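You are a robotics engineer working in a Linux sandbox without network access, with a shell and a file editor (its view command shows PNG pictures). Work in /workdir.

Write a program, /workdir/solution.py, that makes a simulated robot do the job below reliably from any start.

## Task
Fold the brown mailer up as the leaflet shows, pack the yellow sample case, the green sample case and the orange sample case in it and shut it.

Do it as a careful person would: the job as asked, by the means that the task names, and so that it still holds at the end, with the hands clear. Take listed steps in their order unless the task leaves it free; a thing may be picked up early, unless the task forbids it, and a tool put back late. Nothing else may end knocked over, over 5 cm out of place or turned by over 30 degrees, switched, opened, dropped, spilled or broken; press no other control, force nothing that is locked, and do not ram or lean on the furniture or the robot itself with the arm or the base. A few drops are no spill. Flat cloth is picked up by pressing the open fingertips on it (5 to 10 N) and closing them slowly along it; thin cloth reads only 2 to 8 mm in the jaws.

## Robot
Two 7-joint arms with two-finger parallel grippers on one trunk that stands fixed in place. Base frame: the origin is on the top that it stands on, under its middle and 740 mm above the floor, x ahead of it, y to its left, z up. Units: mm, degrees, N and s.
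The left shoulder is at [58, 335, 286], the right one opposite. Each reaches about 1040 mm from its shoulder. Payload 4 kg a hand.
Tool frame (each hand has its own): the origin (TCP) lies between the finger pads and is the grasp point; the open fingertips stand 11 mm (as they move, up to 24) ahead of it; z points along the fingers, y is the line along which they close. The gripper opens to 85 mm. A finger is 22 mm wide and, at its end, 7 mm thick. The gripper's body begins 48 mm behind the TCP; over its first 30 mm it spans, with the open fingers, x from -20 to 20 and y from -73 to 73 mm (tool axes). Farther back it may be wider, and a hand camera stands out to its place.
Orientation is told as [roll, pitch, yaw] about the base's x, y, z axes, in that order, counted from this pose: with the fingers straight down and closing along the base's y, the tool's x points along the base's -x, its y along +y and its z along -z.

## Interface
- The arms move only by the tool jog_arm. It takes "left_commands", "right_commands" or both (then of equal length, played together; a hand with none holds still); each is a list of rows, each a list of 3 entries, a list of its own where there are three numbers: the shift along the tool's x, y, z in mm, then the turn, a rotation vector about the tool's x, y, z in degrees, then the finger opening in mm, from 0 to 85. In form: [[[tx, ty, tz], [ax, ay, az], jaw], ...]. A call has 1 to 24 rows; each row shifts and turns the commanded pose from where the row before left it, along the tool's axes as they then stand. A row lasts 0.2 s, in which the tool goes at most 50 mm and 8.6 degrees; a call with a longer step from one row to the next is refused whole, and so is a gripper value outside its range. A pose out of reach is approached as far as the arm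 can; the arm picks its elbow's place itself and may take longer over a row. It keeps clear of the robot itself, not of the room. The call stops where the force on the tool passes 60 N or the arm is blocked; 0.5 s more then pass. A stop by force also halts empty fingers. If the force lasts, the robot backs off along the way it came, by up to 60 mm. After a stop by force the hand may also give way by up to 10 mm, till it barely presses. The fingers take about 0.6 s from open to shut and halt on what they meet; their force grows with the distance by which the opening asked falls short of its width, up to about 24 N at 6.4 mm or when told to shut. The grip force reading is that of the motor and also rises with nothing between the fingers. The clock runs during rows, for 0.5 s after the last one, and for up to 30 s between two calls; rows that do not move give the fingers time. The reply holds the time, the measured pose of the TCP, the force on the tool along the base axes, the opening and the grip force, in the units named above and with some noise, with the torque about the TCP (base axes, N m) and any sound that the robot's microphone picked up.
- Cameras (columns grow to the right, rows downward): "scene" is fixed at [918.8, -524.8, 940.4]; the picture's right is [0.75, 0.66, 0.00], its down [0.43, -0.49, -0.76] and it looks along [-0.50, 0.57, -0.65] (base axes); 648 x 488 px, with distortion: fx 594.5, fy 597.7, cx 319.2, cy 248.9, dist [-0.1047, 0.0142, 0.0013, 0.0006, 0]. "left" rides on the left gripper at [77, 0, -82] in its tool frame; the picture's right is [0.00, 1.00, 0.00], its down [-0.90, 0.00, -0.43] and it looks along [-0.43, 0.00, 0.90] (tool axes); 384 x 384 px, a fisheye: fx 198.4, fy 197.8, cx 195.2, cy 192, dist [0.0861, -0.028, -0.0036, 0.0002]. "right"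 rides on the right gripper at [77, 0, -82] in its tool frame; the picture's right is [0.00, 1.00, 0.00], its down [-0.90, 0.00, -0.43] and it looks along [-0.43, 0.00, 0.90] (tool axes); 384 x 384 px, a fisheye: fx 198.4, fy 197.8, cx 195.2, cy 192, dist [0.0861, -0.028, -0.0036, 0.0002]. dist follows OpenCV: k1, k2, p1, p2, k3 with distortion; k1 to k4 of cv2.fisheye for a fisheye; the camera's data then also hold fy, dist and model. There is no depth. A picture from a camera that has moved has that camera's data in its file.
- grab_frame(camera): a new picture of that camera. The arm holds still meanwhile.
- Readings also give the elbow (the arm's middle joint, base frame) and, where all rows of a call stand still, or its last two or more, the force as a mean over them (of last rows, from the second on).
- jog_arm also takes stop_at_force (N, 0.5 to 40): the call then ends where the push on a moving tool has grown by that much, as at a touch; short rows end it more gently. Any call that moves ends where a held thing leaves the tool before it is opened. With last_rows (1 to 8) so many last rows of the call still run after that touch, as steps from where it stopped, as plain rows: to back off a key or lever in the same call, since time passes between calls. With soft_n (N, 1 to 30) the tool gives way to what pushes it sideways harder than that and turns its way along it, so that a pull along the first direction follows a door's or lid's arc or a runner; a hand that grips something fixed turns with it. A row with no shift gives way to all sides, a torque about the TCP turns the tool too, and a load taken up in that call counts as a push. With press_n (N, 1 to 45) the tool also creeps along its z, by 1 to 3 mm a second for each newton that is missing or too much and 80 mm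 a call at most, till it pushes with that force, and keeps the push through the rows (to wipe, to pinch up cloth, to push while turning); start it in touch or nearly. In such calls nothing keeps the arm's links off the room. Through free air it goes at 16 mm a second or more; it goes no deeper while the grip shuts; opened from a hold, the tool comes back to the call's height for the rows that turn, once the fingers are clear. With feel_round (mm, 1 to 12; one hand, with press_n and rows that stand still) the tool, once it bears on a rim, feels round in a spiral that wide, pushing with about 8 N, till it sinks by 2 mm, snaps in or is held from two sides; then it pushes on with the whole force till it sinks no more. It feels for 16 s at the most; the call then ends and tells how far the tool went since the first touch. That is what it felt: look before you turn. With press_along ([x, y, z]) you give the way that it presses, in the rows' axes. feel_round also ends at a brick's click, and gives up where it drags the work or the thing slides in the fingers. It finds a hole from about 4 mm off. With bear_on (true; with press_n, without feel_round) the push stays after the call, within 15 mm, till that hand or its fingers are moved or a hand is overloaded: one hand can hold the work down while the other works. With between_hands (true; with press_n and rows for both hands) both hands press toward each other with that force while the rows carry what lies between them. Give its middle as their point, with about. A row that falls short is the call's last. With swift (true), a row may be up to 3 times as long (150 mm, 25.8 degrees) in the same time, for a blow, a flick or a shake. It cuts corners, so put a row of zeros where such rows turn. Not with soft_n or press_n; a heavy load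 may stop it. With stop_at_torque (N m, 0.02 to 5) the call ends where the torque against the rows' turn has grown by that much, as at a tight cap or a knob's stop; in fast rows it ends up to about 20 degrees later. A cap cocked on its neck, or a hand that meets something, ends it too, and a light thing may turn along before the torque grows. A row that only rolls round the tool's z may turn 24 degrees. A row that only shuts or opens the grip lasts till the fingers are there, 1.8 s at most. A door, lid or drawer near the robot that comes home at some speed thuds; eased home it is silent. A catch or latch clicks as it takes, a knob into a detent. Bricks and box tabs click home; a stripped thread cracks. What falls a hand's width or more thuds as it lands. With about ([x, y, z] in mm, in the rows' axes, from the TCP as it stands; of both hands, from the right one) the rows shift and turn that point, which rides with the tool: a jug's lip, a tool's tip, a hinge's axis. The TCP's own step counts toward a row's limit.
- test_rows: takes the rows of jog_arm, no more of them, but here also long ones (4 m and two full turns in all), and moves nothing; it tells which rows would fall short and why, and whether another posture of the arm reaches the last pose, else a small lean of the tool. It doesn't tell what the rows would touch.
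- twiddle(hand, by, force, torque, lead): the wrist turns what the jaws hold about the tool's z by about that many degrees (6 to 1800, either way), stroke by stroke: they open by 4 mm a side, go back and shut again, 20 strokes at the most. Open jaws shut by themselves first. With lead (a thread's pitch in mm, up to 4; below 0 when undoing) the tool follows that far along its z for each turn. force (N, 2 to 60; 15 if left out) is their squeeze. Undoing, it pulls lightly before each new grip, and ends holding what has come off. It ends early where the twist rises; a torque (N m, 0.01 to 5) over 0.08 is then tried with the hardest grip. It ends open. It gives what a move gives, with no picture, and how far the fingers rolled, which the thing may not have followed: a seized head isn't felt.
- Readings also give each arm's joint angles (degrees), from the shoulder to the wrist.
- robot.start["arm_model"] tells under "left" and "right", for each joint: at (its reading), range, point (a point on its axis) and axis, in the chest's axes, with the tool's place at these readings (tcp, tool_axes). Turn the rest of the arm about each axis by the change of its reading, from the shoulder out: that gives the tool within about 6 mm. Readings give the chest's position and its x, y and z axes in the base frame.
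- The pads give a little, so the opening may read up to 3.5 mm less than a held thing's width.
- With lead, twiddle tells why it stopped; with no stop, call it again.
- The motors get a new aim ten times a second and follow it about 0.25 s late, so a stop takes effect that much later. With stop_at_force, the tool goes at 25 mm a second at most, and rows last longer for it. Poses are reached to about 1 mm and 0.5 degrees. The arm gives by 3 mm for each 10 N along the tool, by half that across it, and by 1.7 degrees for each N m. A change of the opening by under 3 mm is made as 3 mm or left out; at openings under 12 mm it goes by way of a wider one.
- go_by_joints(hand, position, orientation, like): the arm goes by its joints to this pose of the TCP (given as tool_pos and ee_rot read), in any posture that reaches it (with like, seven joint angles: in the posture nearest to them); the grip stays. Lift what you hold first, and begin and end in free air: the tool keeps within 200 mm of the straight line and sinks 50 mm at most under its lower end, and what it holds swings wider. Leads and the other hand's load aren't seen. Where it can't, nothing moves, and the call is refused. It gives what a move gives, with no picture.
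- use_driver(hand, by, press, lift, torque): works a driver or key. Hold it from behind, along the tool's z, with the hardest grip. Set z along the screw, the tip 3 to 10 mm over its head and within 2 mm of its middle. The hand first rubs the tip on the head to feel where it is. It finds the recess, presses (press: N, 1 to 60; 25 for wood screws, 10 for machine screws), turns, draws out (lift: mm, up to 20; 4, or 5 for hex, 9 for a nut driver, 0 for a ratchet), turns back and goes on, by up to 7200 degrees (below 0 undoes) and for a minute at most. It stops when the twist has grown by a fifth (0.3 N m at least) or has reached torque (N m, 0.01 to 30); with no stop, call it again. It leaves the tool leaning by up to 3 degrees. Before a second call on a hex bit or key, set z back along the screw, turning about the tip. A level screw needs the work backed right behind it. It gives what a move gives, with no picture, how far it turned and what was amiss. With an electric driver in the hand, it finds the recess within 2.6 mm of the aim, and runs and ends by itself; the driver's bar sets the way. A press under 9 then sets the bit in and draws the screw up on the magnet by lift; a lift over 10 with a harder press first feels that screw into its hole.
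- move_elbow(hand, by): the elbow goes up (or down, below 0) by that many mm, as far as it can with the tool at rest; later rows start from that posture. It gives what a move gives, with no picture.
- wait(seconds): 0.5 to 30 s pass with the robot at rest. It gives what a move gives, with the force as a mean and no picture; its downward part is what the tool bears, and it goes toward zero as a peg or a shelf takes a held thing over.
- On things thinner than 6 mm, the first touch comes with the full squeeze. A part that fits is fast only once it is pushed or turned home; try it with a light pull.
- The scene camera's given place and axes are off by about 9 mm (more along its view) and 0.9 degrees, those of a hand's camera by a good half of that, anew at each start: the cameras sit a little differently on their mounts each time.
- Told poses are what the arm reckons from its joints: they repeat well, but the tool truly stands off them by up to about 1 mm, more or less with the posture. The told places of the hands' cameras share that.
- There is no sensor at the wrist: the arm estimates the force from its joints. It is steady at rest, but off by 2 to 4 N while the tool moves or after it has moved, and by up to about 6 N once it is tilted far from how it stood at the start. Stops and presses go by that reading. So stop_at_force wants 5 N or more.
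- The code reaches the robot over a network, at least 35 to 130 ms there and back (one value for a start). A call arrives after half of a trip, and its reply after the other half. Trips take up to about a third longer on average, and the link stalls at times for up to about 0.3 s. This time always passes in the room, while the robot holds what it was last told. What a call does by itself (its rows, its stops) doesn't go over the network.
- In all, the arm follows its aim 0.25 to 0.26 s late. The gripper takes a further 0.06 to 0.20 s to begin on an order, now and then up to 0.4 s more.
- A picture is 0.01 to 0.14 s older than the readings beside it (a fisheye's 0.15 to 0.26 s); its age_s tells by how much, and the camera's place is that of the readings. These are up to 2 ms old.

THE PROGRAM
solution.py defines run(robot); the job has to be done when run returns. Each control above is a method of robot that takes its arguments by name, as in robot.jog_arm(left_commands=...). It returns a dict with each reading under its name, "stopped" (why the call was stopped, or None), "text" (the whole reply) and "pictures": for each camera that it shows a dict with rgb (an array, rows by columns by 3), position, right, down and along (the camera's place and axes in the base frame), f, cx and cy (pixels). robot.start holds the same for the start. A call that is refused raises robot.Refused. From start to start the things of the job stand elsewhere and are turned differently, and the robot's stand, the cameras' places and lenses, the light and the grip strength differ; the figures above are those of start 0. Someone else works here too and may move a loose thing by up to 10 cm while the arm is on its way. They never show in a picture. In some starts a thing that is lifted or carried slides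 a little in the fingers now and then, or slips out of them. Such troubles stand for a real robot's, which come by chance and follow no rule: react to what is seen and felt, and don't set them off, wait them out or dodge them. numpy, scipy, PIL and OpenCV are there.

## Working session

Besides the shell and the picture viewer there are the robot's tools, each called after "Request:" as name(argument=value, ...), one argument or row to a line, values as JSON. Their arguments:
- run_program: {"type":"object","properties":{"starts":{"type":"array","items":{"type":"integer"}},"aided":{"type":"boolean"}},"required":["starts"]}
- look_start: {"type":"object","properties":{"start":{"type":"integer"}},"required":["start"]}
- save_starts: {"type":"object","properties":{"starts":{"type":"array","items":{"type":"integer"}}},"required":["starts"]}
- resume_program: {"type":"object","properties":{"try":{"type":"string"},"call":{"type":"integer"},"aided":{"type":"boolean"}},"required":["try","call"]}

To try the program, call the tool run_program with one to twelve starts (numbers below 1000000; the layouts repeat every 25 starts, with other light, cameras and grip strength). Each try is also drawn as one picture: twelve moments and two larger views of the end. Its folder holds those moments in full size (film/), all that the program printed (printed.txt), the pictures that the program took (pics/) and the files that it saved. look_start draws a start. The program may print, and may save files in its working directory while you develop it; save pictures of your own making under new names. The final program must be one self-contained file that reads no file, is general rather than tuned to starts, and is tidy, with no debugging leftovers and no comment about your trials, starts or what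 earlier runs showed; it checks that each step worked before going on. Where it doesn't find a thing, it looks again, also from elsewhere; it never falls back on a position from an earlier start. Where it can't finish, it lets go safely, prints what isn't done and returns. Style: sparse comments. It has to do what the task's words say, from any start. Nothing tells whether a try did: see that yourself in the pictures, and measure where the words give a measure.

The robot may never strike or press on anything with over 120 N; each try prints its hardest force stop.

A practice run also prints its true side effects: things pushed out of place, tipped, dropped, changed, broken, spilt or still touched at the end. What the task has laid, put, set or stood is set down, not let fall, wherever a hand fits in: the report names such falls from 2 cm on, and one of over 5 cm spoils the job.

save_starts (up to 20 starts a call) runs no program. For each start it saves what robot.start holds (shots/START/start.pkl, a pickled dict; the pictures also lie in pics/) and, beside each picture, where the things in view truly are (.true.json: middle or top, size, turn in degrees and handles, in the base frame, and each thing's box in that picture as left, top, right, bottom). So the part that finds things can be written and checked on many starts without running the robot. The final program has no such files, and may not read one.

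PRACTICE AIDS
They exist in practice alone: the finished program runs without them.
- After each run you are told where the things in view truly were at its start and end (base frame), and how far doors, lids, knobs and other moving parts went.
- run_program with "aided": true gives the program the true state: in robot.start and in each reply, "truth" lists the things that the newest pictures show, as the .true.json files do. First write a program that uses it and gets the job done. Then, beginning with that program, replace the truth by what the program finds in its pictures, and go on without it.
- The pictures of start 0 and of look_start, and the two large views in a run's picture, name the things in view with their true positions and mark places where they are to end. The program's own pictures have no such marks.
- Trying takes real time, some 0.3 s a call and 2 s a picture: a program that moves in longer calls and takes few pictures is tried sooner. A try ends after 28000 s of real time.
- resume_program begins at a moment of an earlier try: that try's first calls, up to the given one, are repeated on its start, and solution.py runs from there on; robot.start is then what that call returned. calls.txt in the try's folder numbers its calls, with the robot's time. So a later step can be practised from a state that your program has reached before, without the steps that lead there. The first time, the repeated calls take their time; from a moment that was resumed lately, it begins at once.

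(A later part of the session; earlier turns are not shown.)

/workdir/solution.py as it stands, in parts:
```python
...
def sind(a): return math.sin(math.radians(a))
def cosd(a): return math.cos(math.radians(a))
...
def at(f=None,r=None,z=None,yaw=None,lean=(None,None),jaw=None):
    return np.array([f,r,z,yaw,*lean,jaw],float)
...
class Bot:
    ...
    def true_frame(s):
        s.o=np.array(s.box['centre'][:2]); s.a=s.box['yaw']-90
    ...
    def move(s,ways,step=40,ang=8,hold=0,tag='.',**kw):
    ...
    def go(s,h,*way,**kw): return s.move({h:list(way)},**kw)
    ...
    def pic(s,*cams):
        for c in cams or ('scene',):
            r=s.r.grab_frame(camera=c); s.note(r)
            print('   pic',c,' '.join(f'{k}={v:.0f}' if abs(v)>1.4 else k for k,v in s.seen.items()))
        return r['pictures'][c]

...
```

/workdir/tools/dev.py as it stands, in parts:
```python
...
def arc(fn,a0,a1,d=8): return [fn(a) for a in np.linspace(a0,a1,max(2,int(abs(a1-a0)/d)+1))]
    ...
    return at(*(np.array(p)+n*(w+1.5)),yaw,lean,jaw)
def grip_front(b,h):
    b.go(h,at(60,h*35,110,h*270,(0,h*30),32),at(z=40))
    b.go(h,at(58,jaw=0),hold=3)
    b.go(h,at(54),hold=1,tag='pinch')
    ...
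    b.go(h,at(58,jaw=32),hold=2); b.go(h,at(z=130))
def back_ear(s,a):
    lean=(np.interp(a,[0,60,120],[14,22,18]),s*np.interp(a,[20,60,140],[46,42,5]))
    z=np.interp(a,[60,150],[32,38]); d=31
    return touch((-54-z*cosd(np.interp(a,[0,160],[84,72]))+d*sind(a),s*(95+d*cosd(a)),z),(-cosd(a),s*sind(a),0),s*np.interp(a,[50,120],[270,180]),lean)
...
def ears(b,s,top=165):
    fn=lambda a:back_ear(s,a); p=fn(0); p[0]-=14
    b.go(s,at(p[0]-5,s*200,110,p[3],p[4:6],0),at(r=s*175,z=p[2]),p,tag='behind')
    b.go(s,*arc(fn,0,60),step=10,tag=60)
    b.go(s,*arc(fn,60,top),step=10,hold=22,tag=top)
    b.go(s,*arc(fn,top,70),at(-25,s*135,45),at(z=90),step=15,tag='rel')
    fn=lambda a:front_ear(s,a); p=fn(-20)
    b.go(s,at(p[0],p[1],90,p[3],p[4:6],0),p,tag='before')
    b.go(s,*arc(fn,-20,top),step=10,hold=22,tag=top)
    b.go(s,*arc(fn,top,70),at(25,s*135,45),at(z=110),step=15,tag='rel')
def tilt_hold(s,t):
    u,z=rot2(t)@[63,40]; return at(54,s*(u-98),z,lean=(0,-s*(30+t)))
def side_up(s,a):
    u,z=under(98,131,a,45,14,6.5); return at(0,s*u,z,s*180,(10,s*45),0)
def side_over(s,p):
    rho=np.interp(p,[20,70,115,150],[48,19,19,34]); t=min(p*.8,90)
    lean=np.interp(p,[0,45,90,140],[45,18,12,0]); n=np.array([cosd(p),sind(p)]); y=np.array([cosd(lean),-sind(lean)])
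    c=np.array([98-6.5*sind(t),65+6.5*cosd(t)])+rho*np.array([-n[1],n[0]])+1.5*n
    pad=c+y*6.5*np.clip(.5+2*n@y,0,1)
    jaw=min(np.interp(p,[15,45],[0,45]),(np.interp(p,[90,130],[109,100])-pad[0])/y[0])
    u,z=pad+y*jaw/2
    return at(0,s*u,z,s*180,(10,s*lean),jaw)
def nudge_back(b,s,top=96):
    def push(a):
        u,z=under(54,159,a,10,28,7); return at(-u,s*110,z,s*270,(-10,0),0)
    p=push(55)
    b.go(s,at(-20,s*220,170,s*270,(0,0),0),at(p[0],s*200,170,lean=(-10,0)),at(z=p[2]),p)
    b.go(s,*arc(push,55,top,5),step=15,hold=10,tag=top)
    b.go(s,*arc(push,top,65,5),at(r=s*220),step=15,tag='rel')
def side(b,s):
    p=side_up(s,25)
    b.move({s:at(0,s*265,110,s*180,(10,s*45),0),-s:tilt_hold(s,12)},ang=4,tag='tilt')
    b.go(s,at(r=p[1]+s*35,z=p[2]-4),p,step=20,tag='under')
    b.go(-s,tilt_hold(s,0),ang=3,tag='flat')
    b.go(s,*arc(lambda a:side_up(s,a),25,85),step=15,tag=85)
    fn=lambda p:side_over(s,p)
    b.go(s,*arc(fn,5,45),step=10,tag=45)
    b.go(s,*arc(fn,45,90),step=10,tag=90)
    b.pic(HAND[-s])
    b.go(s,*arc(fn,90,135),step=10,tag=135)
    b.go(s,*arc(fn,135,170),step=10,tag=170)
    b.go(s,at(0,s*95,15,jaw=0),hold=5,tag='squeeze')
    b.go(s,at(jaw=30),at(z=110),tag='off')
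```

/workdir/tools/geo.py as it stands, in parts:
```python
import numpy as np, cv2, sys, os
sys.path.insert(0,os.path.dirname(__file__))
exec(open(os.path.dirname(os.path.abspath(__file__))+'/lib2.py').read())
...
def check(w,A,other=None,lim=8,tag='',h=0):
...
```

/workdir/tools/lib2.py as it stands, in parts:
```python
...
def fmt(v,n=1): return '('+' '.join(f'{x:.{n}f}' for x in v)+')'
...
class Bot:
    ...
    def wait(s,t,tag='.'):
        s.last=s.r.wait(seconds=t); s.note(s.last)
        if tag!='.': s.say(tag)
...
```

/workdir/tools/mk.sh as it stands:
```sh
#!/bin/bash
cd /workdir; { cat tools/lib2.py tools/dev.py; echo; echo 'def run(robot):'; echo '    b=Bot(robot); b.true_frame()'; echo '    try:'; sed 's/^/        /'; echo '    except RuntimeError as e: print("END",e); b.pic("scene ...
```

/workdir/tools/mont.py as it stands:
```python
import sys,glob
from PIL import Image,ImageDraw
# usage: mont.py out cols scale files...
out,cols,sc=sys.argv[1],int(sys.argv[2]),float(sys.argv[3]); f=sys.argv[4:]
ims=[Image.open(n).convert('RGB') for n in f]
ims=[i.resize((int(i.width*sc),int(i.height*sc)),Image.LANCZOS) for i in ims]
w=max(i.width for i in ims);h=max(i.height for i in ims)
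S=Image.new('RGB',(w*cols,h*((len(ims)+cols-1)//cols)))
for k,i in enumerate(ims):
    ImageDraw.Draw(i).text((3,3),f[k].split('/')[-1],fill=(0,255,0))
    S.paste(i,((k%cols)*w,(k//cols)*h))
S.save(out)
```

Request:
resume_program(
  try="031_start7",
  call=45,
  aided=true,
)

```text
start 7: the program ran to its end; ended at 131 s after 10 calls; force stops 0; side effects: mailer left inner is still touched; picture: runs/035_start7/film.png
truly, at the start (base frame, mm): brown mailer middle [239.0, 94.0, 2.0], turned 90.0 degrees; yellow sample case middle [79.0, -123.0, 9.0], turned 1.0 degrees; brown mailer inside top [235.0, 94.0, 3.0], turned 90.0 degrees; green sample case middle [149.0, -209.0, 9.0], turned 148.0 degrees; orange sample case middle [297.0, 413.0, 9.0], turned 151.0 degrees; brown mailer left front ear middle [323.0, -25.0, 2.0], turned to -0.0 degrees (shut 90.0, open 0.0); brown mailer front wall middle [324.0, 94.0, 2.0], turned to 0.0 degrees (shut 90.0, open 0.0); brown mailer left outer wall middle [239.0, -36.0, 2.0], turned to -0.0 degrees (shut 90.0, open 0.0); brown mailer left wall top middle [239.0, -71.0, 2.0], turned to 0.0 degrees (shut 90.0, open 0.0); brown mailer left inner wall middle [239.0, -105.0, 2.0], turned to 0.0 degrees (shut 90.0, open 0.0); brown mailer right front ear middle [323.0, 213.0, 2.0], turned to -0.0 degrees (shut 90.0, open 0.0); brown mailer left back ear middle [155.0, -25.0, 2.0], turned to 0.0 degrees (shut 90.0, open 0.0); brown mailer right inner wall middle [239.0, 293.0, 2.0], turned to 0.0 degrees (shut 90.0, open 0.0); brown mailer back wall middle [153.0, 94.0, 2.0], turned to -0.0 degrees (shut 90.0, open 0.0); brown mailer right wall top middle [239.0, 259.0, 2.0], turned to 0.0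 degrees (shut 90.0, open 0.0); brown mailer right outer wall middle [239.0, 224.0, 2.0], turned to -0.0 degrees (shut 90.0, open 0.0)
truly, at the end (base frame, mm): brown mailer middle [331.0, 92.0, 2.0], turned 90.0 degrees; yellow sample case middle [79.0, -123.0, 9.0], turned 1.0 degrees; brown mailer inside top [327.0, 92.0, 3.0], turned 90.0 degrees; green sample case middle [149.0, -209.0, 9.0], turned 148.0 degrees; orange sample case middle [297.0, 413.0, 9.0], turned 151.0 degrees; brown mailer left inner wall middle [332.0, -108.0, 2.0], turned to 0.4 degrees (shut 90.0, open 0.0); brown mailer left wall top middle [332.0, -73.0, 2.0], turned to -0.4 degrees (shut 90.0, open 0.0); brown mailer left outer wall middle [332.0, -38.0, 2.0], turned to -0.0 degrees (shut 90.0, open 0.0); brown mailer left front ear middle [398.0, -27.0, 29.0], turned to -0.7 degrees (shut 90.0, open 0.0); brown mailer left back ear middle [266.0, -24.0, 32.0], turned to -32.9 degrees (shut 90.0, open 0.0); brown mailer left lid wing middle [286.0, -19.0, 117.0], turned to 0.8 degrees (shut 90.0, open 0.0); brown mailer tuck flap middle [291.0, 91.0, 197.0], turned to 0.0 degrees (shut 90.0, open 0.0); brown mailer back wall middle [278.0, 91.0, 33.0], turned to 93.1 degrees (shut 90.0, open 0.0); brown mailer front wall middle [398.0, 92.0, 30.0], turned to 65.1 degrees (shut 90.0, open 0.0); brown mailer lid middle [284.0, 91.0, 117.0], turned to 1.6 degrees (shut 90.0, open 0.0); brown mailer right lid wing middle [283.0, 201.0, 117.0], turned to 0.1 degrees (shut 90.0, open 0.0)
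truly, parts that move: brown mailer left front ear turns from 90 (shut) to 0 (open) degrees: -0 at the start, -0.7 to -0 on the way, -0.7 at the end; brown mailer front wall turns from 90 (shut) to 0 (open) degrees: 0 at the start, 0 to 81.8 on the way, 65.1 at the end; brown mailer left outer wall turns from 90 (shut) to 0 (open) degrees: -0 at the start, -1.4 to -0 on the way, -0 at the end; brown mailer left wall top turns from 90 (shut) to 0 (open) degrees: 0 at the start, -0.4 to 0.4 on the way, -0.4 at the end; brown mailer left inner wall turns from 90 (shut) to 0 (open) degrees: 0 at the start, 0 to 0.8 on the way, 0.4 at the end; brown mailer right front ear turns from 90 (shut) to 0 (open) degrees: -0 at the start, -0.7 to -0 on the way, -0.7 at the end; brown mailer left back ear turns from 90 (shut) to 0 (open) degrees: 0 at the start, -68.5 to 0.1 on the way, -32.9 at the end; brown mailer right inner wall turns from 90 (shut) to 0 (open) degrees: 0 at the start, 0 to 0 on the way, 0 at the end
113s 140 L(37.9 -74.9 87.6) F(-1 -2 -1) g0/16 | lw=2 L=7 F=82 B=135 | (0 0) 0 
115s slide L(-2.9 -71.6 56.8) F(-3 -1 1) g0/16 | lw=2 lbe=-2 L=4 B=136 F=82 | (0 0) 0 
116s slide L(-19.8 -72.0 39.7) F(-1 -2 2) g0/16 | lbe=-3 lw=2 B=137 L=2 F=82 | (0 0) 0 
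123s 167 L(-7.9 -72.3 20.9) F(-2 2 12) g0/16 | lbe=-68 B=160 L=-5 F=62 rbe=-68 | (0 0) 0 
126s up L(17.7 -72.2 98.0) F(0 -1 -3) g0/16 | L=2 lbe=-33 F=65 B=129 | (1 -0) -1 
130s rel L(-98.2 -110.3 125.8) F(-2 -0 -1) g0/16 | lbe=-33 L=2 B=93 F=65 | (1 -0) -1 
131s done L(-98.2 -110.3 270.0) F(-0 1 -4) g0/16 | lbe=-33 B=93 F=65 L=2 | (1 -0) -1 
   pic scene li lt lo lfe lbe=-33 lw T B=93 F=65 L=2 rw
   pic right li lt lo lfe lbe=-33 lw T B=93 F=65 L=2 rw
```

```bash
cd /workdir; tail -4 runs/035_start7/calls.txt; python3 - <<'E'
s=open('tools/dev.py').read()
i=s.index("def grip_front"); j=s.index("def back_ear")
s=s[:i]+'''def on_front(h,a,jaw): return at(54+40*cosd(a),h*35,1.5+38.5*sind(a),h*270,(90-a,h*30),jaw)
def grip_front(b,h):
    p=on_front(h,76,44)
    b.go(h,p+[17,0,70,0,0,0,0],p)
    b.go(h,at(jaw=0),hold=3)
    b.go(h,on_front(h,90,0),ang=4,hold=1,tag='pinch')
def let_front(b,h):
    b.go(h,on_front(h,84,0),at(jaw=36),hold=2); b.go(h,at(75,z=130))
'''+s[j:]
s=s.replace("p=fn(0); p[0]-=14","p=fn(0); p[0]-=32")
s=s.replace("def nudge_back(b,s,top=96):","def nudge_back(b,s,top=92):")
open('tools/dev.py','w').write(s)
E
tools/mk.sh <<'E'
b.cmd[R][3]=-270; b.cmd[R][2]-=0
b.go(L,at(-90,100,290,180),at(-20,220,200,270,(10,30)))
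b.go(R,at(z=100)); b.true_frame()
grip_front(b,R)
ears(b,1)
let_front(b,R)
b.go(R,at(0,-220,200,-270,(10,-30),0))
grip_front(b,L)
ears(b,-1)
nudge_back(b,R)
side(b,R); b.pic('right')
E
python3 - <<'E'
s=open('/workdir/solution.py').read()
s=s.replace("b.go(s,*arc(fn,135,170),step=10,tag=170)\n    b.go(s,at(0,s*95,15,jaw=0)","b.go(s,*arc(fn,135,165),step=10,tag=165)\n    b.go(s,at(0,s*95,31,jaw=0)")
open('/workdir/solution.py','w').write(s)
s=open('/workdir/tools/dev.py').read()
s=s.replace("b.go(s,*arc(fn,135,170),step=10,tag=170)\n    b.go(s,at(0,s*95,15,jaw=0)","b.go(s,*arc(fn,135,165),step=10,tag=165)\n    b.go(s,at(0,s*95,31,jaw=0)")
open('/workdir/tools/dev.py','w').write(s)
E
```

```text
52 129.7 s jog_arm
53 131.0 s jog_arm
54 131.1 s grab_frame
55 131.1 s grab_frame
```

Request:
resume_program(
  try="035_start7",
  call=53,
  aided=true,
)

```text
start 7: the program ran to its end; ended at 194 s after 23 calls; force stops 0; side effects: mailer front is still touched; picture: runs/036_start7/film.png
truly, at the start (base frame, mm): brown mailer middle [239.0, 94.0, 2.0], turned 90.0 degrees; yellow sample case middle [79.0, -123.0, 9.0], turned 1.0 degrees; brown mailer inside top [235.0, 94.0, 3.0], turned 90.0 degrees; green sample case middle [149.0, -209.0, 9.0], turned 148.0 degrees; orange sample case middle [297.0, 413.0, 9.0], turned 151.0 degrees; brown mailer left front ear middle [323.0, -25.0, 2.0], turned to -0.0 degrees (shut 90.0, open 0.0); brown mailer front wall middle [324.0, 94.0, 2.0], turned to 0.0 degrees (shut 90.0, open 0.0); brown mailer left outer wall middle [239.0, -36.0, 2.0], turned to -0.0 degrees (shut 90.0, open 0.0); brown mailer left wall top middle [239.0, -71.0, 2.0], turned to 0.0 degrees (shut 90.0, open 0.0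); brown mailer left inner wall middle [239.0, -105.0, 2.0], turned to 0.0 degrees (shut 90.0, open 0.0); brown mailer right front ear middle [323.0, 213.0, 2.0], turned to -0.0 degrees (shut 90.0, open 0.0); brown mailer left back ear middle [155.0, -25.0, 2.0], turned to 0.0 degrees (shut 90.0, open 0.0); brown mailer right inner wall middle [239.0, 293.0, 2.0], turned to 0.0 degrees (shut 90.0, open 0.0); brown mailer back wall middle [153.0, 94.0, 2.0], turned to -0.0 degrees (shut 90.0, open 0.0); brown mailer right wall top middle [239.0, 259.0, 2.0], turned to 0.0 degrees (shut 90.0, open 0.0); brown mailer right outer wall middle [239.0, 224.0, 2.0], turned to -0.0 degrees (shut 90.0, open 0.0)
truly, at the end (base frame, mm): brown mailer middle [331.0, 90.0, 2.0], turned 90.0 degrees; yellow sample case middle [79.0, -123.0, 9.0], turned 1.0 degrees; brown mailer inside top [327.0, 90.0, 3.0], turned 90.0 degrees; green sample case middle [149.0, -209.0, 9.0], turned 148.0 degrees; orange sample case middle [297.0, 413.0, 9.0], turned 151.0 degrees; brown mailer front wall middle [385.0, 89.0, 33.0], turned to 89.9 degrees (shut 90.0, open 0.0); brown mailer right front ear middle [362.0, 181.0, 32.0], turned to 97.6 degrees (shut 90.0, open 0.0); brown mailer right back ear middle [296.0, 185.0, 35.0], turned to 88.6 degrees (shut 90.0, open 0.0); brown mailer left lid wing middle [257.0, -20.0, 115.0], turned to 0.8 degrees (shut 90.0, open 0.0); brown mailer right outer wall middle [332.0, 220.0, 2.0], turned to 0.2 degrees (shut 90.0, open 0.0); brown mailer back wall middle [272.0, 90.0, 33.0], turned to 79.7 degrees (shut 90.0, open 0.0); brown mailer left back ear middle [260.0, -26.0, 29.0], turned to -29.6 degrees (shut 90.0, open 0.0); brown mailer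 right wall top middle [332.0, 254.0, 2.0], turned to 0.5 degrees (shut 90.0, open 0.0); brown mailer lid middle [257.0, 90.0, 115.0], turned to 0.5 degrees (shut 90.0, open 0.0); brown mailer right lid wing middle [258.0, 200.0, 115.0], turned to 0.1 degrees (shut 90.0, open 0.0); brown mailer left inner wall middle [331.0, -109.0, 2.0], turned to 0.3 degrees (shut 90.0, open 0.0)
truly, parts that move: brown mailer left front ear turns from 90 (shut) to 0 (open) degrees: -0 at the start, -0.7 to -0 on the way, -0.7 at the end; brown mailer front wall turns from 90 (shut) to 0 (open) degrees: 0 at the start, 0 to 90.6 on the way, 89.9 at the end; brown mailer left outer wall turns from 90 (shut) to 0 (open) degrees: -0 at the start, -1.4 to 0.2 on the way, 0.2 at the end; brown mailer left wall top turns from 90 (shut) to 0 (open) degrees: 0 at the start, -0.4 to 0.4 on the way, -0.4 at the end; brown mailer left inner wall turns from 90 (shut) to 0 (open) degrees: 0 at the start, 0 to 0.8 on the way, 0.3 at the end; brown mailer right front ear turns from 90 (shut) to 0 (open) degrees: -0 at the start, -0.7 to 167.5 on the way, 97.6 at the end; brown mailer left back ear turns from 90 (shut) to 0 (open) degrees: 0 at the start, -68.5 to 0.1 on the way, -29.6 at the end; brown mailer right inner wall turns from 90 (shut) to 0 (open) degrees: 0 at the start, 0 to 0 on the way, 0 at the end
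144s pinch R(51.2 -35.3 36.5) F(0 -0 1) g3/15 | F=90 B=88 lbe=-33 | (-3 -3) 1 
146s behind L(-109.5 125.9 31.3) F(-2 2 -2) g0/16 | rbe=-33 F=90 B=88 | (-3 -3) 1 
149s 60 L(-38.0 121.2 31.2) F(-0 2 0) g0/16 | rbe=51 F=91 B=93 | (-2 -3) 1 
159s 165 L(-43.9 68.3 37.8) F(1 1 -3) g0/16 | rbe=153 F=90 B=76 | (-4 -3) 2 
164s rel L(-24.2 134.9 89.7) F(1 1 -0) g0/16 | F=90 rbe=89 B=77 | (-3 -3) 1 
167s before L(80.3 117.3 39.5) F(0 0 -0) g0/16 | F=90 B=77 rbe=89 lbe=-30 | (-3 -3) 1 
177s 165 L(30.9 69.8 39.1) F(-2 1 -3) g0/16 | rfe=168 F=90 rbe=89 B=79 | (-3 -2) 1 1
182s rel L(25.8 133.7 110.1) F(3 -0 -2) g0/16 | F=90 rfe=98 B=79 rbe=89 lbe=-30 | (-3 -3) 1 
192s pinch L(55.0 34.0 39.6) F(-0 1 2) g3/15 | F=90 rfe=98 rbe=89 B=80 | (0 -2) 0 
194s behind part 0 R(-114.2 -200.1 97.0) F(-2 0 -0) g0/16 | F=90 rfe=98 rbe=89 B=80 lbe=-30 | (0 -2) 0  ## right hand: row 5 (row 5: joint 4 at its end (1 is at the shoulder); short by 19.0 mm and 0.0 degrees) !!right off 99 j(-50 77 -85 145 -114 -31 10)
END reach
   pic scene F=90 rfe=98 rbe=89 lw ro B=80 lbe=-30 rt L rw li
```

```bash
cd /workdir; tail -4 runs/036_start7/calls.txt; python3 - <<'E'
s=open('tools/dev.py').read()
s=s.replace("np.interp(a,[0,60,120],[14,22,18])","np.interp(a,[0,60,120],[21,22,18])")
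s=s.replace("b.go(s,at(p[0]-5,s*200,110,p[3],p[4:6],0),at(r=s*175,z=p[2]),p,tag='behind')","b.go(s,at(-20,s*190,130,p[3],(20,s*30),0),at(p[0],s*190,110),at(r=s*140,z=70,lean=p[4:6]),p,tag='behind')")
open('tools/dev.py','w').write(s)
E
cat > /tmp/t.py <<'E'
exec(open('/workdir/tools/geo.py').read().replace('__file__',"'/workdir/tools/geo.py'"))
exec(open('/workdir/tools/dev.py').read())
A=dict(F=90,B=85,L=0,lbe=-33)
s=-1
p=back_ear(s,0); p[0]-=32
W=[at(-20,s*190,130,p[3],(20,s*30),0),at(p[0],s*190,110,p[3],(20,s*30),0),at(p[0],s*140,70,p[3],p[4:6],0),p]
for a,c in zip(W,W[1:]):
  for t in (0,.33,.66,1): check(a+(c-a)*t,A,h=s,lim=15)
for a in (0,20,40): check(back_ear(s,a),{**A,'lbe':a},h=s,lim=15)
E
python3 /tmp/t.py
tools/mk.sh <<'E'
ears(b,-1)
nudge_back(b,R)
side(b,R); b.pic('right')
E
```

```text
73 190.6 s jog_arm
74 192.2 s jog_arm
75 193.9 s jog_arm
76 194.0 s grab_frame
 (-20 -190 130 -270 20 -30 0) 
 (-51 -190 123 -270 20 -30 0) 
 (-81 -190 117 -270 20 -30 0) 
 (-113 -190 110 -270 20 -30 0) 
 (-113 -190 110 -270 20 -30 0) 
 (-113 -174 97 -270 20 -35 0) 
 (-113 -157 84 -270 21 -41 0) 
 (-113 -140 70 -270 21 -46 0) 
 (-113 -140 70 -270 21 -46 0) 
 (-113 -135 57 -270 21 -46 0) 
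 (-113 -131 45 -270 21 -46 0) lbe:pad- 14
 (-113 -126 32 -270 21 -46 0) lbe:fin- 6
 (-81 -126 32 -270 21 -46 0) lbe:fin- -2
 (-66 -131 32 -270 21 -46 0) lbe:fin- 0
 (-49 -127 32 -270 22 -44 0) lbe:pad- 1
```

Request:
resume_program(
  try="036_start7",
  call=74,
  aided=true,
)

```text
start 7: the program ran to its end; ended at 268 s after 26 calls; force stops 0; side effects: mailer front is still touched; picture: runs/037_start7/film.png
truly, at the start (base frame, mm): brown mailer middle [239.0, 94.0, 2.0], turned 90.0 degrees; yellow sample case middle [79.0, -123.0, 9.0], turned 1.0 degrees; brown mailer inside top [235.0, 94.0, 3.0], turned 90.0 degrees; green sample case middle [149.0, -209.0, 9.0], turned 148.0 degrees; orange sample case middle [297.0, 413.0, 9.0], turned 151.0 degrees; brown mailer left front ear middle [323.0, -25.0, 2.0], turned to -0.0 degrees (shut 90.0, open 0.0); brown mailer front wall middle [324.0, 94.0, 2.0], turned to 0.0 degrees (shut 90.0, open 0.0); brown mailer left outer wall middle [239.0, -36.0, 2.0], turned to -0.0 degrees (shut 90.0, open 0.0); brown mailer left wall top middle [239.0, -71.0, 2.0], turned to 0.0 degrees (shut 90.0, open 0.0); brown mailer left inner wall middle [239.0, -105.0, 2.0], turned to 0.0 degrees (shut 90.0, open 0.0); brown mailer right front ear middle [323.0, 213.0, 2.0], turned to -0.0 degrees (shut 90.0, open 0.0); brown mailer left back ear middle [155.0, -25.0, 2.0], turned to 0.0 degrees (shut 90.0, open 0.0); brown mailer right inner wall middle [239.0, 293.0, 2.0], turned to 0.0 degrees (shut 90.0, open 0.0); brown mailer back wall middle [153.0, 94.0, 2.0], turned to -0.0 degrees (shut 90.0, open 0.0); brown mailer right wall top middle [239.0, 259.0, 2.0], turned to 0.0 degrees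 (shut 90.0, open 0.0); brown mailer right outer wall middle [239.0, 224.0, 2.0], turned to -0.0 degrees (shut 90.0, open 0.0)
truly, at the end (base frame, mm): brown mailer middle [332.0, 90.0, 2.0], turned 90.0 degrees; yellow sample case middle [79.0, -123.0, 9.0], turned 1.0 degrees; brown mailer inside top [328.0, 90.0, 3.0], turned 90.0 degrees; green sample case middle [149.0, -209.0, 9.0], turned 148.0 degrees; orange sample case middle [297.0, 413.0, 9.0], turned 151.0 degrees; brown mailer front wall middle [386.0, 89.0, 33.0], turned to 90.1 degrees (shut 90.0, open 0.0); brown mailer right front ear middle [362.0, 181.0, 32.0], turned to 97.5 degrees (shut 90.0, open 0.0); brown mailer left inner wall middle [331.0, -22.0, 77.0], turned to 33.9 degrees (shut 90.0, open 0.0); brown mailer left lid wing middle [277.0, -20.0, 118.0], turned to 0.7 degrees (shut 90.0, open 0.0); brown mailer left wall top middle [331.0, -47.0, 55.0], turned to 56.5 degrees (shut 90.0, open 0.0); brown mailer right back ear middle [301.0, 185.0, 32.0], turned to 88.5 degrees (shut 90.0, open 0.0); brown mailer left front ear middle [361.0, -6.0, 32.0], turned to 89.0 degrees (shut 90.0, open 0.0); brown mailer left back ear middle [301.0, -6.0, 33.0], turned to 89.0 degrees (shut 90.0, open 0.0); brown mailer left outer wall middle [331.0, -29.0, 27.0], turned to 51.2 degrees (shut 90.0, open 0.0); brown mailer lid middle [277.0, 90.0, 117.0], turned to 1.0 degrees (shut 90.0, open 0.0); brown mailer right outer wall middle [332.0, 220.0, 2.0], turned to 0.7 degrees (shut 90.0, open 0.0)
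truly, parts that move: brown mailer left front ear turns from 90 (shut) to 0 (open) degrees: -0 at the start, -0.7 to 160.3 on the way, 89 at the end; brown mailer front wall turns from 90 (shut) to 0 (open) degrees: 0 at the start, 0 to 90.6 on the way, 90.1 at the end; brown mailer left outer wall turns from 90 (shut) to 0 (open) degrees: -0 at the start, -0 to 90.4 on the way, 51.2 at the end; brown mailer left wall top turns from 90 (shut) to 0 (open) degrees: 0 at the start, -0.4 to 99.3 on the way, 56.5 at the end; brown mailer left inner wall turns from 90 (shut) to 0 (open) degrees: 0 at the start, 0 to 63.8 on the way, 33.9 at the end; brown mailer right front ear turns from 90 (shut) to 0 (open) degrees: -0 at the start, -0.7 to 167.5 on the way, 97.5 at the end; brown mailer left back ear turns from 90 (shut) to 0 (open) degrees: 0 at the start, -32.9 to 156.4 on the way, 89 at the end; brown mailer right inner wall turns from 90 (shut) to 0 (open) degrees: 0 at the start, 0 to 0.4 on the way, 0.4 at the end
195s behind R(-112.4 -126.2 32.1) F(-1 1 -1) g0/16 | lbe=-30 F=90 rfe=98 B=80 | (1 0) 0 
198s 60 R(-38.6 -121.3 31.9) F(-1 -1 0) g0/16 | lbe=51 F=90 rfe=98 B=92 | (1 0) 0 
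207s 165 R(-44.1 -68.2 38.2) F(1 -0 -0) g0/17 | lbe=156 F=90 rfe=98 B=70 | (0 0) -1 
212s rel R(-24.1 -135.6 89.9) F(-0 -1 1) g0/17 | F=90 rfe=98 lbe=91 B=70 | (0 0) 0 
215s before R(79.6 -117.7 39.8) F(-1 1 0) g0/17 | F=90 rfe=98 lbe=91 B=71 | (0 0) 0 
226s 165 R(30.9 -70.2 39.8) F(0 -1 0) g0/16 | lfe=160 F=90 rfe=98 lbe=91 B=73 | (1 -1) 0 
230s rel R(25.7 -135.0 110.3) F(0 -0 0) g0/16 | F=90 rfe=98 lfe=93 lbe=91 B=74 | (0 0) 0 
239s 92 R(-57.3 -110.1 131.0) F(-1 1 0) g0/16 | F=90 rfe=98 B=92 lbe=91 lfe=93 | (1 0) 0 
242s rel R(-124.3 -220.0 116.1) F(-0 -0 0) g0/16 | F=90 rfe=98 B=92 lfe=93 lbe=91 | (0 0) 0 
248s tilt R(1.0 -265.7 109.4) F(-2 0 1) g0/16 L(54.7 44.8 52.1) F(0 1 -2) g3/15 | F=90 rfe=98 ro=10 B=90 lfe=93 | (0 2) 0 11
250s under R(0.1 -212.0 41.1) F(-1 -1 -0) g0/16 | F=90 rfe=98 ro=10 B=90 lfe=93 | (0 2) 0 11
252s flat L(55.1 35.2 40.7) F(1 4 -1) g3/16 | li=8 F=90 rfe=98 lt=8 lo=20 B=90 lfe=93 lbe=91 | (1 -2) 0 1
255s 85 R(0.9 -114.1 113.3) F(-1 -1 0) g0/16 | li=6 F=90 rfe=98 lt=7 lo=80 lfe=93 lbe=91 B=90 | (1 -1) 0 
257s 45 R(0.6 -93.7 89.6) F(-1 -0 3) g33/0 | li=13 lt=32 F=90 rfe=98 lo=90 lfe=93 lbe=91 B=90 | (1 -1) 0 
259s 90 R(1.1 -91.0 65.1) F(-0 -1 2) g36/0 | lt=78 li=10 lo=90 F=90 rfe=98 lfe=93 lbe=91 B=90 | (0 -1) 0 
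   pic left lt=78 li=10 lo=90 F=90 rfe=98 lfe=93 lbe=91 lw rbe=88 ro L B=90
262s 135 R(1.3 -86.0 48.0) F(1 -1 4) g31/2 | lt=99 li=28 lo=90 lfe=93 lbe=91 F=90 rfe=98 rbe=88 B=90 | (0 -1) 0 
264s 165 R(1.2 -90.1 35.2) F(2 -0 5) g20/3 | lt=99 li=60 lo=90 lfe=92 lbe=91 F=90 rfe=98 rbe=88 B=90 | (1 0) 0 
266s squeeze R(1.0 -92.0 35.3) F(-0 4 8) g19/19 | lt=97 li=64 lo=89 lfe=89 lbe=89 F=90 rfe=98 rbe=88 B=90 | (0 -1) 0 
268s off R(-0.4 -94.5 111.0) F(-1 -1 -0) g30/0 | F=90 rfe=98 li=34 lt=56 rbe=88 lfe=89 lbe=89 lo=51 B=89 | (1 0) 0 
   pic right F=90 rfe=98 li=34 lw lt=56 rbe=88 lfe=89 lbe=89 lo=51 L ro
```

```bash
cd /workdir; tail -8 runs/037_start7/calls.txt; python3 - <<'E'
s=open('tools/dev.py').read()
s=s.replace("rho=np.interp(p,[20,70,115,150],[48,19,19,34]); t=min(p*.8,90)","rho=np.interp(p,[20,70,115,160],[48,34,34,58]); t=min(p*.8,97)")
s=s.replace("np.interp(p,[15,45],[0,45])","np.interp(p,[15,50],[0,60])")
open('tools/dev.py','w').write(s)
E
tools/mk.sh <<'E'
s=-1; fn=lambda p:side_over(s,p)
b.o=np.array([332.,90]); b.a=0
b.go(s,*arc(fn,135,160,5),step=6,hold=2,tag=160); print(fmt(fn(160),0))
for j in (24,19,14,0):
    b.go(s,at(0,s*(99.5-max(j,10)/2),9,jaw=j),hold=3,tag=j)
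b.wait(2,'wait')
b.pic('right')
b.go(s,at(jaw=30),at(z=110),tag='off')
b.pic('right')
E
```

```text
93 259.3 s jog_arm
94 259.3 s grab_frame
95 261.6 s jog_arm
96 263.5 s jog_arm
97 264.3 s jog_arm
98 266.0 s jog_arm
99 268.0 s jog_arm
100 268.0 s grab_frame
```

Request:
resume_program(
  try="037_start7",
  call=95,
  aided=true,
)

```text
start 7: the program ran to its end; ended at 277 s after 10 calls; force stops 0; side effects: mailer front is still touched; picture: runs/038_start7/film.png
truly, at the start (base frame, mm): brown mailer middle [239.0, 94.0, 2.0], turned 90.0 degrees; yellow sample case middle [79.0, -123.0, 9.0], turned 1.0 degrees; brown mailer inside top [235.0, 94.0, 3.0], turned 90.0 degrees; green sample case middle [149.0, -209.0, 9.0], turned 148.0 degrees; orange sample case middle [297.0, 413.0, 9.0], turned 151.0 degrees; brown mailer left front ear middle [323.0, -25.0, 2.0], turned to -0.0 degrees (shut 90.0, open 0.0); brown mailer front wall middle [324.0, 94.0, 2.0], turned to 0.0 degrees (shut 90.0, open 0.0); brown mailer left outer wall middle [239.0, -36.0, 2.0], turned to -0.0 degrees (shut 90.0, open 0.0); brown mailer left wall top middle [239.0, -71.0, 2.0], turned to 0.0 degrees (shut 90.0, open 0.0); brown mailer left inner wall middle [239.0, -105.0, 2.0], turned to 0.0 degrees (shut 90.0, open 0.0); brown mailer right front ear middle [323.0, 213.0, 2.0], turned to -0.0 degrees (shut 90.0, open 0.0); brown mailer left back ear middle [155.0, -25.0, 2.0], turned to 0.0 degrees (shut 90.0, open 0.0); brown mailer right inner wall middle [239.0, 293.0, 2.0], turned to 0.0 degrees (shut 90.0, open 0.0); brown mailer back wall middle [153.0, 94.0, 2.0], turned to -0.0 degrees (shut 90.0, open 0.0); brown mailer right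 wall top middle [239.0, 259.0, 2.0], turned to 0.0 degrees (shut 90.0, open 0.0); brown mailer right outer wall middle [239.0, 224.0, 2.0], turned to -0.0 degrees (shut 90.0, open 0.0)
truly, at the end (base frame, mm): brown mailer middle [332.0, 89.0, 2.0], turned 90.0 degrees; yellow sample case middle [79.0, -123.0, 9.0], turned 1.0 degrees; brown mailer inside top [328.0, 89.0, 3.0], turned 90.0 degrees; green sample case middle [149.0, -209.0, 9.0], turned 148.0 degrees; brown mailer front wall middle [386.0, 89.0, 33.0], turned to 89.9 degrees (shut 90.0, open 0.0); brown mailer right front ear middle [362.0, 181.0, 32.0], turned to 97.5 degrees (shut 90.0, open 0.0); brown mailer left lid wing middle [277.0, -21.0, 117.0], turned to 0.7 degrees (shut 90.0, open 0.0); brown mailer left wall top middle [331.0, -6.0, 66.0], turned to 77.6 degrees (shut 90.0, open 0.0); brown mailer left inner wall middle [331.0, -2.0, 35.0], turned to 101.6 degrees (shut 90.0, open 0.0); brown mailer left outer wall middle [331.0, -9.0, 33.0], turned to 89.7 degrees (shut 90.0, open 0.0); brown mailer right back ear middle [301.0, 185.0, 32.0], turned to 88.5 degrees (shut 90.0, open 0.0); brown mailer lid middle [277.0, 89.0, 117.0], turned to 1.0 degrees (shut 90.0, open 0.0); brown mailer right outer wall middle [332.0, 219.0, 2.0], turned to 0.6 degrees (shut 90.0, open 0.0); brown mailer back wall middle [277.0, 89.0, 33.0], turned to 89.6 degrees (shut 90.0, open 0.0); brown mailer tuck flap middle [278.0, 89.0, 197.0], turned to -0.0 degrees (shut 90.0, open 0.0); brown mailer right lid wing middle [277.0, 200.0, 117.0], turned to 0.1 degrees (shut 90.0, open 0.0)
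truly, parts that move: brown mailer left front ear turns from 90 (shut) to 0 (open) degrees: -0 at the start, -0.7 to 160.3 on the way, 89.5 at the end; brown mailer front wall turns from 90 (shut) to 0 (open) degrees: 0 at the start, 0 to 90.5 on the way, 89.9 at the end; brown mailer left outer wall turns from 90 (shut) to 0 (open) degrees: -0 at the start, -0 to 90.4 on the way, 89.7 at the end; brown mailer left wall top turns from 90 (shut) to 0 (open) degrees: 0 at the start, -0.4 to 99.3 on the way, 77.6 at the end; brown mailer left inner wall turns from 90 (shut) to 0 (open) degrees: 0 at the start, 0 to 109.5 on the way, 101.6 at the end; brown mailer right front ear turns from 90 (shut) to 0 (open) degrees: -0 at the start, -0 to 97.6 on the way, 97.5 at the end; brown mailer left back ear turns from 90 (shut) to 0 (open) degrees: 0 at the start, -29.6 to 156.4 on the way, 89.6 at the end; brown mailer right inner wall turns from 90 (shut) to 0 (open) degrees: 0 at the start, 0 to 0 on the way, 0 at the end
265s 160 R(-0.1 -85.2 10.1) F(0 -1 2) g30/2 | li=60 lo=90 lfe=92 lt=99 lbe=91 F=90 rfe=98 rbe=88 B=90 | (-1 0) 0 
(0 -85 10 -180 10 -0 30)
267s 24 R(-0.1 -87.0 10.4) F(-1 -0 4) g28/8 | li=67 lo=90 lfe=92 lt=94 lbe=91 F=90 rfe=98 rbe=88 B=90 | (0 0) 0 
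269s 19 R(0.4 -89.0 10.6) F(-1 -1 4) g24/13 | li=78 lo=90 lfe=92 lt=86 lbe=91 F=90 rfe=98 rbe=88 B=90 | (-1 -1) 0 
270s 14 R(0.3 -91.8 11.1) F(-1 -1 6) g19/11 | li=94 lo=89 lfe=89 lt=77 lbe=90 F=90 rfe=98 rbe=88 B=90 | (0 0) 0 
272s 0 R(0.5 -95.5 10.9) F(-1 -2 6) g9/15 | li=110 lo=90 lfe=90 lt=71 lbe=90 F=90 rfe=98 rbe=88 B=90 | (0 0) 0 
274s wait R(0.5 -95.4 10.9) F(-1 -4 6) g9/14 | li=109 lo=90 lfe=90 lt=71 lbe=90 F=90 rfe=98 rbe=88 B=90 | (0 0) 0 
   pic right li=109 lo=90 lfe=90 lt=71 F=90 rfe=98 rbe=88 lw B=90 ro L
276s off R(0.2 -94.3 110.0) F(-0 1 0) g30/0 | F=90 rfe=98 lt=78 li=102 lo=90 rbe=88 lfe=90 B=90 | (0 -1) 0 
   pic right F=90 rfe=98 lw lt=78 li=102 lo=90 rbe=88 lfe=90 L ro B=90
```

```bash
cd /workdir; python3 tools/mont.py view/a.png 2 2 $(ls runs/038_start7/pics/*.png | tail -2); cat runs/038_start7/calls.txt | tail -10; grep -i -l click runs/038_start7/* 2>/dev/null
```

```text
96 264.3 s jog_arm
97 265.4 s jog_arm
98 267.3 s jog_arm
99 268.6 s jog_arm
100 270.5 s jog_arm
101 271.8 s jog_arm
102 274.4 s wait
103 274.4 s grab_frame
104 276.5 s jog_arm
105 276.6 s grab_frame
```

View /workdir/view/a.png

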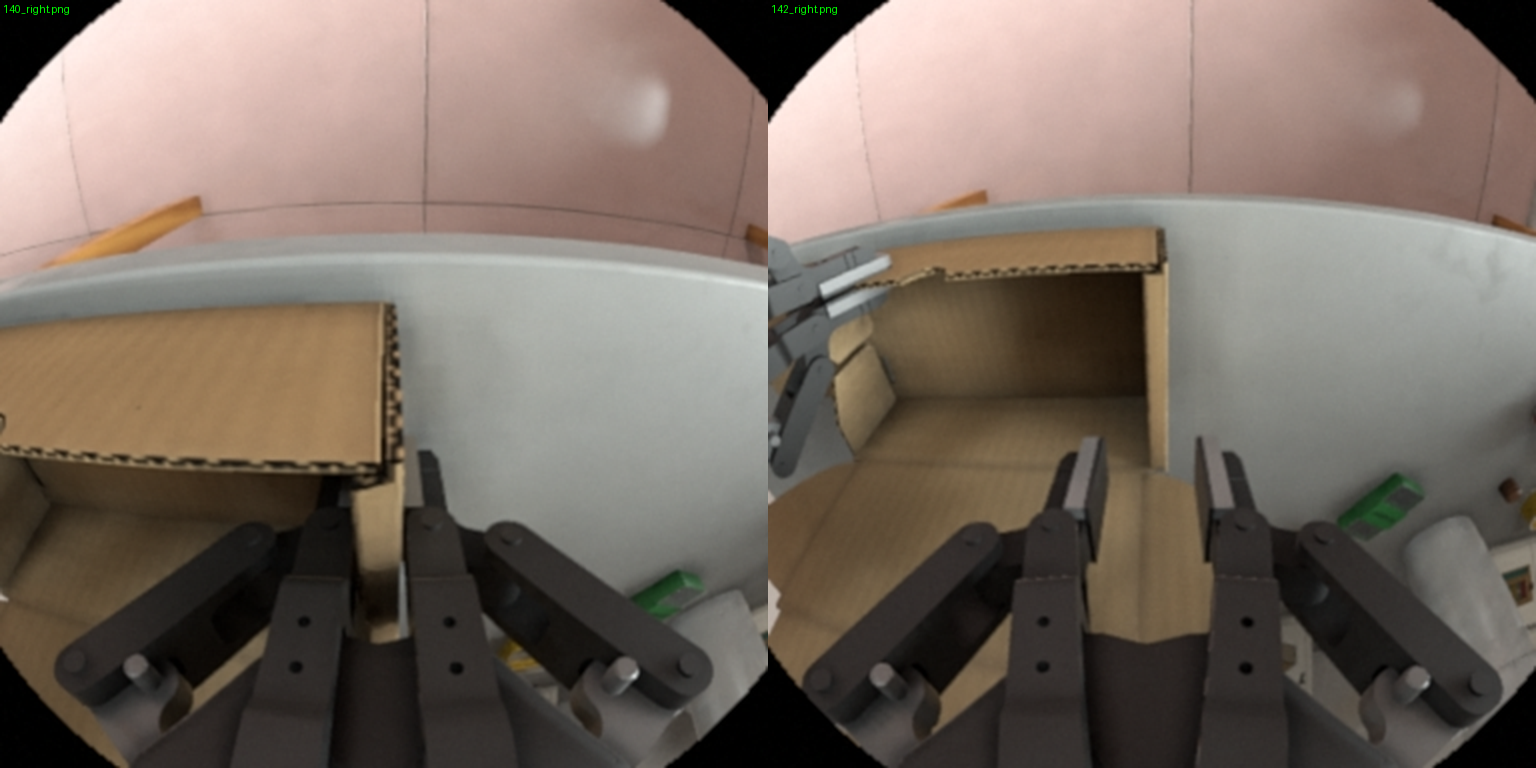

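```bash
cd /workdir; python3 - <<'E'
s=open('tools/dev.py').read()
i=s.index("def side(b,s):")
s=s[:i]+'''def side(b,s):
    p=side_up(s,25)
    b.move({s:at(0,s*265,110,s*180,(10,s*45),0),-s:tilt_hold(s,12)},ang=4)
    b.go(s,at(r=p[1]+s*35,z=p[2]-4),p,step=20,tag='under')
    b.go(-s,tilt_hold(s,0),ang=3)
    b.go(s,*arc(lambda a:side_up(s,a),25,85),step=15,tag=85)
    fn=lambda p:side_over(s,p)
    b.go(s,*arc(fn,5,90),step=10,tag=90)
    b.go(s,*arc(fn,90,160),step=10,tag=160)
    b.go(s,at(0,s*89,9,jaw=20),at(0,s*94.5,9,jaw=0),step=3,hold=5,tag='squeeze')
    b.go(s,at(jaw=26),at(z=85),tag='off')
    seat(b,s)
def seat(b,s):
    b.go(s,at(0,s*90,76,lean=(10,0),jaw=0),hold=2)
    b.go(s,at(z=61),step=3,hold=2,tag='seat')
    b.go(s,at(z=110),tag='off')
'''
open('tools/dev.py','w').write(s)
E
tools/mk.sh <<'E'
b.o=np.array([332.,90]); b.a=0
seat(b,R); print(b.last['text'])
let_front(b,L)
b.go(L,at(20,200,160,180,(10,30),0))
b.pic('scene')
grip_front(b,R)
side(b,L); b.pic('left')
let_front(b,R); b.pic('right','scene')
E
sed -i "s/b.go(s,at(z=61),step=3,hold=2,tag='seat')/b.go(s,at(z=61),step=3,hold=2,tag='seat'); print([k for k in b.last], b.last['text'][-300:])/" solution.py
```

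```text
(no output)
```

Request:
resume_program(
  try="038_start7",
  call=104,
  aided=true,
)

```text
start 7: the program ran to its end; ended at 318 s after 26 calls; force stops 0; side effects: none; picture: runs/039_start7/film.png
truly, at the start (base frame, mm): brown mailer middle [239.0, 94.0, 2.0], turned 90.0 degrees; yellow sample case middle [79.0, -123.0, 9.0], turned 1.0 degrees; brown mailer inside top [235.0, 94.0, 3.0], turned 90.0 degrees; green sample case middle [149.0, -209.0, 9.0], turned 148.0 degrees; orange sample case middle [297.0, 413.0, 9.0], turned 151.0 degrees; brown mailer left front ear middle [323.0, -25.0, 2.0], turned to -0.0 degrees (shut 90.0, open 0.0); brown mailer front wall middle [324.0, 94.0, 2.0], turned to 0.0 degrees (shut 90.0, open 0.0); brown mailer left outer wall middle [239.0, -36.0, 2.0], turned to -0.0 degrees (shut 90.0, open 0.0); brown mailer left wall top middle [239.0, -71.0, 2.0], turned to 0.0 degrees (shut 90.0, open 0.0); brown mailer left inner wall middle [239.0, -105.0, 2.0], turned to 0.0 degrees (shut 90.0, open 0.0); brown mailer right front ear middle [323.0, 213.0, 2.0], turned to -0.0 degrees (shut 90.0, open 0.0); brown mailer left back ear middle [155.0, -25.0, 2.0], turned to 0.0 degrees (shut 90.0, open 0.0); brown mailer right inner wall middle [239.0, 293.0, 2.0], turned to 0.0 degrees (shut 90.0, open 0.0); brown mailer back wall middle [153.0, 94.0, 2.0], turned to -0.0 degrees (shut 90.0, open 0.0); brown mailer right wall top middle [239.0, 259.0, 2.0], turned to 0.0 degrees (shut 90.0, open 0.0); brown mailer right outer wall middle [239.0, 224.0, 2.0], turned to -0.0 degrees (shut 90.0, open 0.0)
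truly, at the end (base frame, mm): brown mailer middle [333.0, 87.0, 2.0], turned 92.0 degrees; brown mailer inside top [329.0, 87.0, 3.0], turned 92.0 degrees; green sample case middle [149.0, -209.0, 9.0], turned 148.0 degrees; orange sample case middle [297.0, 413.0, 9.0], turned 151.0 degrees; brown mailer right lid wing middle [276.0, 196.0, 117.0], turned to 0.1 degrees (shut 90.0, open 0.0); brown mailer right wall top middle [330.0, 183.0, 65.0], turned to 84.5 degrees (shut 90.0, open 0.0); brown mailer right inner wall middle [331.0, 179.0, 34.0], turned to 94.8 degrees (shut 90.0, open 0.0); brown mailer right outer wall middle [330.0, 186.0, 33.0], turned to 89.6 degrees (shut 90.0, open 0.0); brown mailer lid middle [279.0, 86.0, 117.0], turned to 0.4 degrees (shut 90.0, open 0.0); brown mailer left wall top middle [336.0, -8.0, 65.0], turned to 80.9 degrees (shut 90.0, open 0.0); brown mailer tuck flap middle [280.0, 86.0, 197.0], turned to 0.0 degrees (shut 90.0, open 0.0); brown mailer front wall middle [387.0, 89.0, 33.0], turned to 89.9 degrees (shut 90.0, open 0.0); brown mailer left inner wall middle [336.0, -4.0, 35.0], turned to 98.4 degrees (shut 90.0, open 0.0); brown mailer left lid wing middle [283.0, -24.0, 117.0], turned to 0.7 degrees (shut 90.0, open 0.0); brown mailer left outer wall middle [336.0, -11.0, 33.0], turned to 89.6 degrees (shut 90.0, open 0.0); brown mailer back wall middle [279.0, 86.0, 33.0], turned to 89.8 degrees (shut 90.0, open 0.0)
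truly, parts that move: brown mailer left front ear turns from 90 (shut) to 0 (open) degrees: -0 at the start, -0 to 92.9 on the way, 89.5 at the end; brown mailer front wall turns from 90 (shut) to 0 (open) degrees: 0 at the start, 0 to 90.2 on the way, 89.9 at the end; brown mailer left outer wall turns from 90 (shut) to 0 (open) degrees: -0 at the start, -0 to 90.4 on the way, 89.6 at the end; brown mailer left wall top turns from 90 (shut) to 0 (open) degrees: 0 at the start, 0 to 99.3 on the way, 80.9 at the end; brown mailer left inner wall turns from 90 (shut) to 0 (open) degrees: 0 at the start, 0 to 109.5 on the way, 98.4 at the end; brown mailer right front ear turns from 90 (shut) to 0 (open) degrees: -0 at the start, -0 to 97.5 on the way, 89.5 at the end; brown mailer left back ear turns from 90 (shut) to 0 (open) degrees: 0 at the start, 0 to 90.8 on the way, 89.5 at the end; brown mailer right inner wall turns from 90 (shut) to 0 (open) degrees: 0 at the start, 0 to 108.4 on the way, 94.8 at the end
.1]
right_torque: [-0.15, -0.12, -0.08]
right_finger_gap: 0.0
right_grip_force: 15.9
right_joint angles: [4.8, 66.0, -86.9, 96.1, -123.4, -83.3, 81.6]
right_elbow: [441.9, -309.1, 463.1]
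right joints allow a turn about the tool's z of: [300.0, -100.0]
chest position: [0.0, 0.1, 285.8]
chest axes: [[1.0, 0.0, 0.0], [0.0, 1.0, 0.0], [0.0, 0.0, 1.0]]
   pic scene lw lt=81 li=98 lo=90 lfe=90 L lbe=90 T rw F=90 B=90
292s pinch R(53.5 -34.6 39.6) F(-1 -1 2) g3/15 | F=90 lfe=90 lt=81 li=98 lo=90 lbe=90 B=90 rfe=98 | (-1 -1) 0 
296s under L(-0.4 211.8 41.2) F(-2 3 -1) g0/16 | F=90 lfe=90 lt=81 li=98 lo=90 lbe=90 B=90 | (-1 -3) 0 12
301s 85 L(-0.7 114.3 113.3) F(1 1 -0) g0/16 | ri=6 F=90 lfe=90 rt=7 lt=81 li=98 lo=90 ro=78 lbe=90 rfe=98 | (-1 -1) 0 
304s 90 L(-0.3 83.3 63.3) F(-0 1 -0) g53/0 | rt=80 ri=10 ro=90 F=90 rfe=98 lfe=90 rbe=90 lt=81 li=98 lo=90 | (-1 -1) 0 
306s 160 L(-0.2 85.0 10.7) F(0 -1 -1) g30/1 | ri=62 ro=90 rfe=92 rt=98 rbe=90 F=90 lfe=90 lt=81 li=98 lo=90 lbe=90 | (-1 -1) 0 
309s squeeze L(0.2 94.0 11.2) F(-0 -2 3) g9/13 | ri=108 ro=90 rfe=90 rt=72 rbe=90 F=90 lfe=90 lt=81 li=98 lo=90 lbe=90 | (-1 -1) 0 
311s off L(-0.8 94.5 85.1) F(1 0 -2) g26/0 | rt=76 F=90 lfe=90 ri=103 lt=81 li=98 ro=90 lo=90 rfe=90 rbe=90 | (-1 -1) 0 
314s seat L(0.2 88.2 66.6) F(-2 0 13) g0/16 | rt=84 F=90 ri=95 ro=90 lfe=90 rfe=90 rbe=90 lt=81 li=98 lo=90 | (-1 -1) 0  ## heard: click, click
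['stopped', 'text', 'time', 'left_tool_pos', 'left_ee_rot', 'left_contact_force', 'left_mean force', 'left_torque', 'left_finger_gap', 'left_grip_force', 'left_joint angles', 'left_elbow', 'right_tool_pos', 'right_ee_rot', 'right_contact_force', 'right_mean force', 'right_torque', 'right_finger_gap', 'right_grip_force', 'right_joint angles', 'right_elbow', "left joints allow a turn about the tool's z of", 'chest position', 'chest axes', 'heard', 'truth', 'pictures'] 
right_joint angles: [-2.8, 56.0, -57.8, 115.6, -109.2, -20.6, -8.0]
right_elbow: [405.1, -355.2, 526.1]
left joints allow a turn about the tool's z of: [280.0, -230.0]
chest position: [0.0, 0.1, 285.8]
chest axes: [[1.0, 0.0, 0.0002], [0.0, 1.0, 0.0001], [-0.0002, -0.0001, 1.0]]
heard: click, click
315s off L(-0.4 90.2 109.7) F(-1 0 -1) g0/16 | F=90 lfe=90 rt=84 lt=81 li=98 lo=90 ri=95 ro=90 lbe=90 rfe=90 | (-1 -1) 0 
   pic left F=90 rw rt=84 lt=81 li=98 lo=90 ri=95 ro=90 rfe=90 rbe=90 L
   pic right rw rt=84 ri=95 ro=90 L lt=81 T F=90 li=98 lw lo=90 B=90
   pic scene rw rt=84 ri=95 ro=90 L lt=81 T F=90 li=98 lw lo=90 B=90
```

```bash
cd /workdir; head -4 runs/039_start7/printed.txt | cut -c1-250; tail -3 runs/039_start7/calls.txt; python3 tools/mont.py view/a.png 3 1.3 $(ls runs/039_start7/pics/*.png | tail -3)
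```

```text
280s seat R(-0.1 -86.9 62.9) F(0 4 5) g0/16 | lt=81 li=98 lo=90 F=90 rfe=98 lfe=90 lbe=90 rbe=88 B=90 | (-1 -2) 0  ## heard: click, click
['stopped', 'text', 'time', 'left_tool_pos', 'left_ee_rot', 'left_contact_force', 'left_mean force', 'left_torque', 'left_finger_gap', 'left_grip_force', 'left_joint angles', 'left_elbow', 'right_tool_pos', 'right_ee_rot', 'right_contact_force', 'rig
right_joint angles: [5.6, 69.6, -82.8, 98.6, -119.2, -78.3, 80.5]
right_elbow: [451.1, -302.9, 438.2]
128 317.5 s jog_arm
129 317.6 s grab_frame
130 317.6 s grab_frame
```

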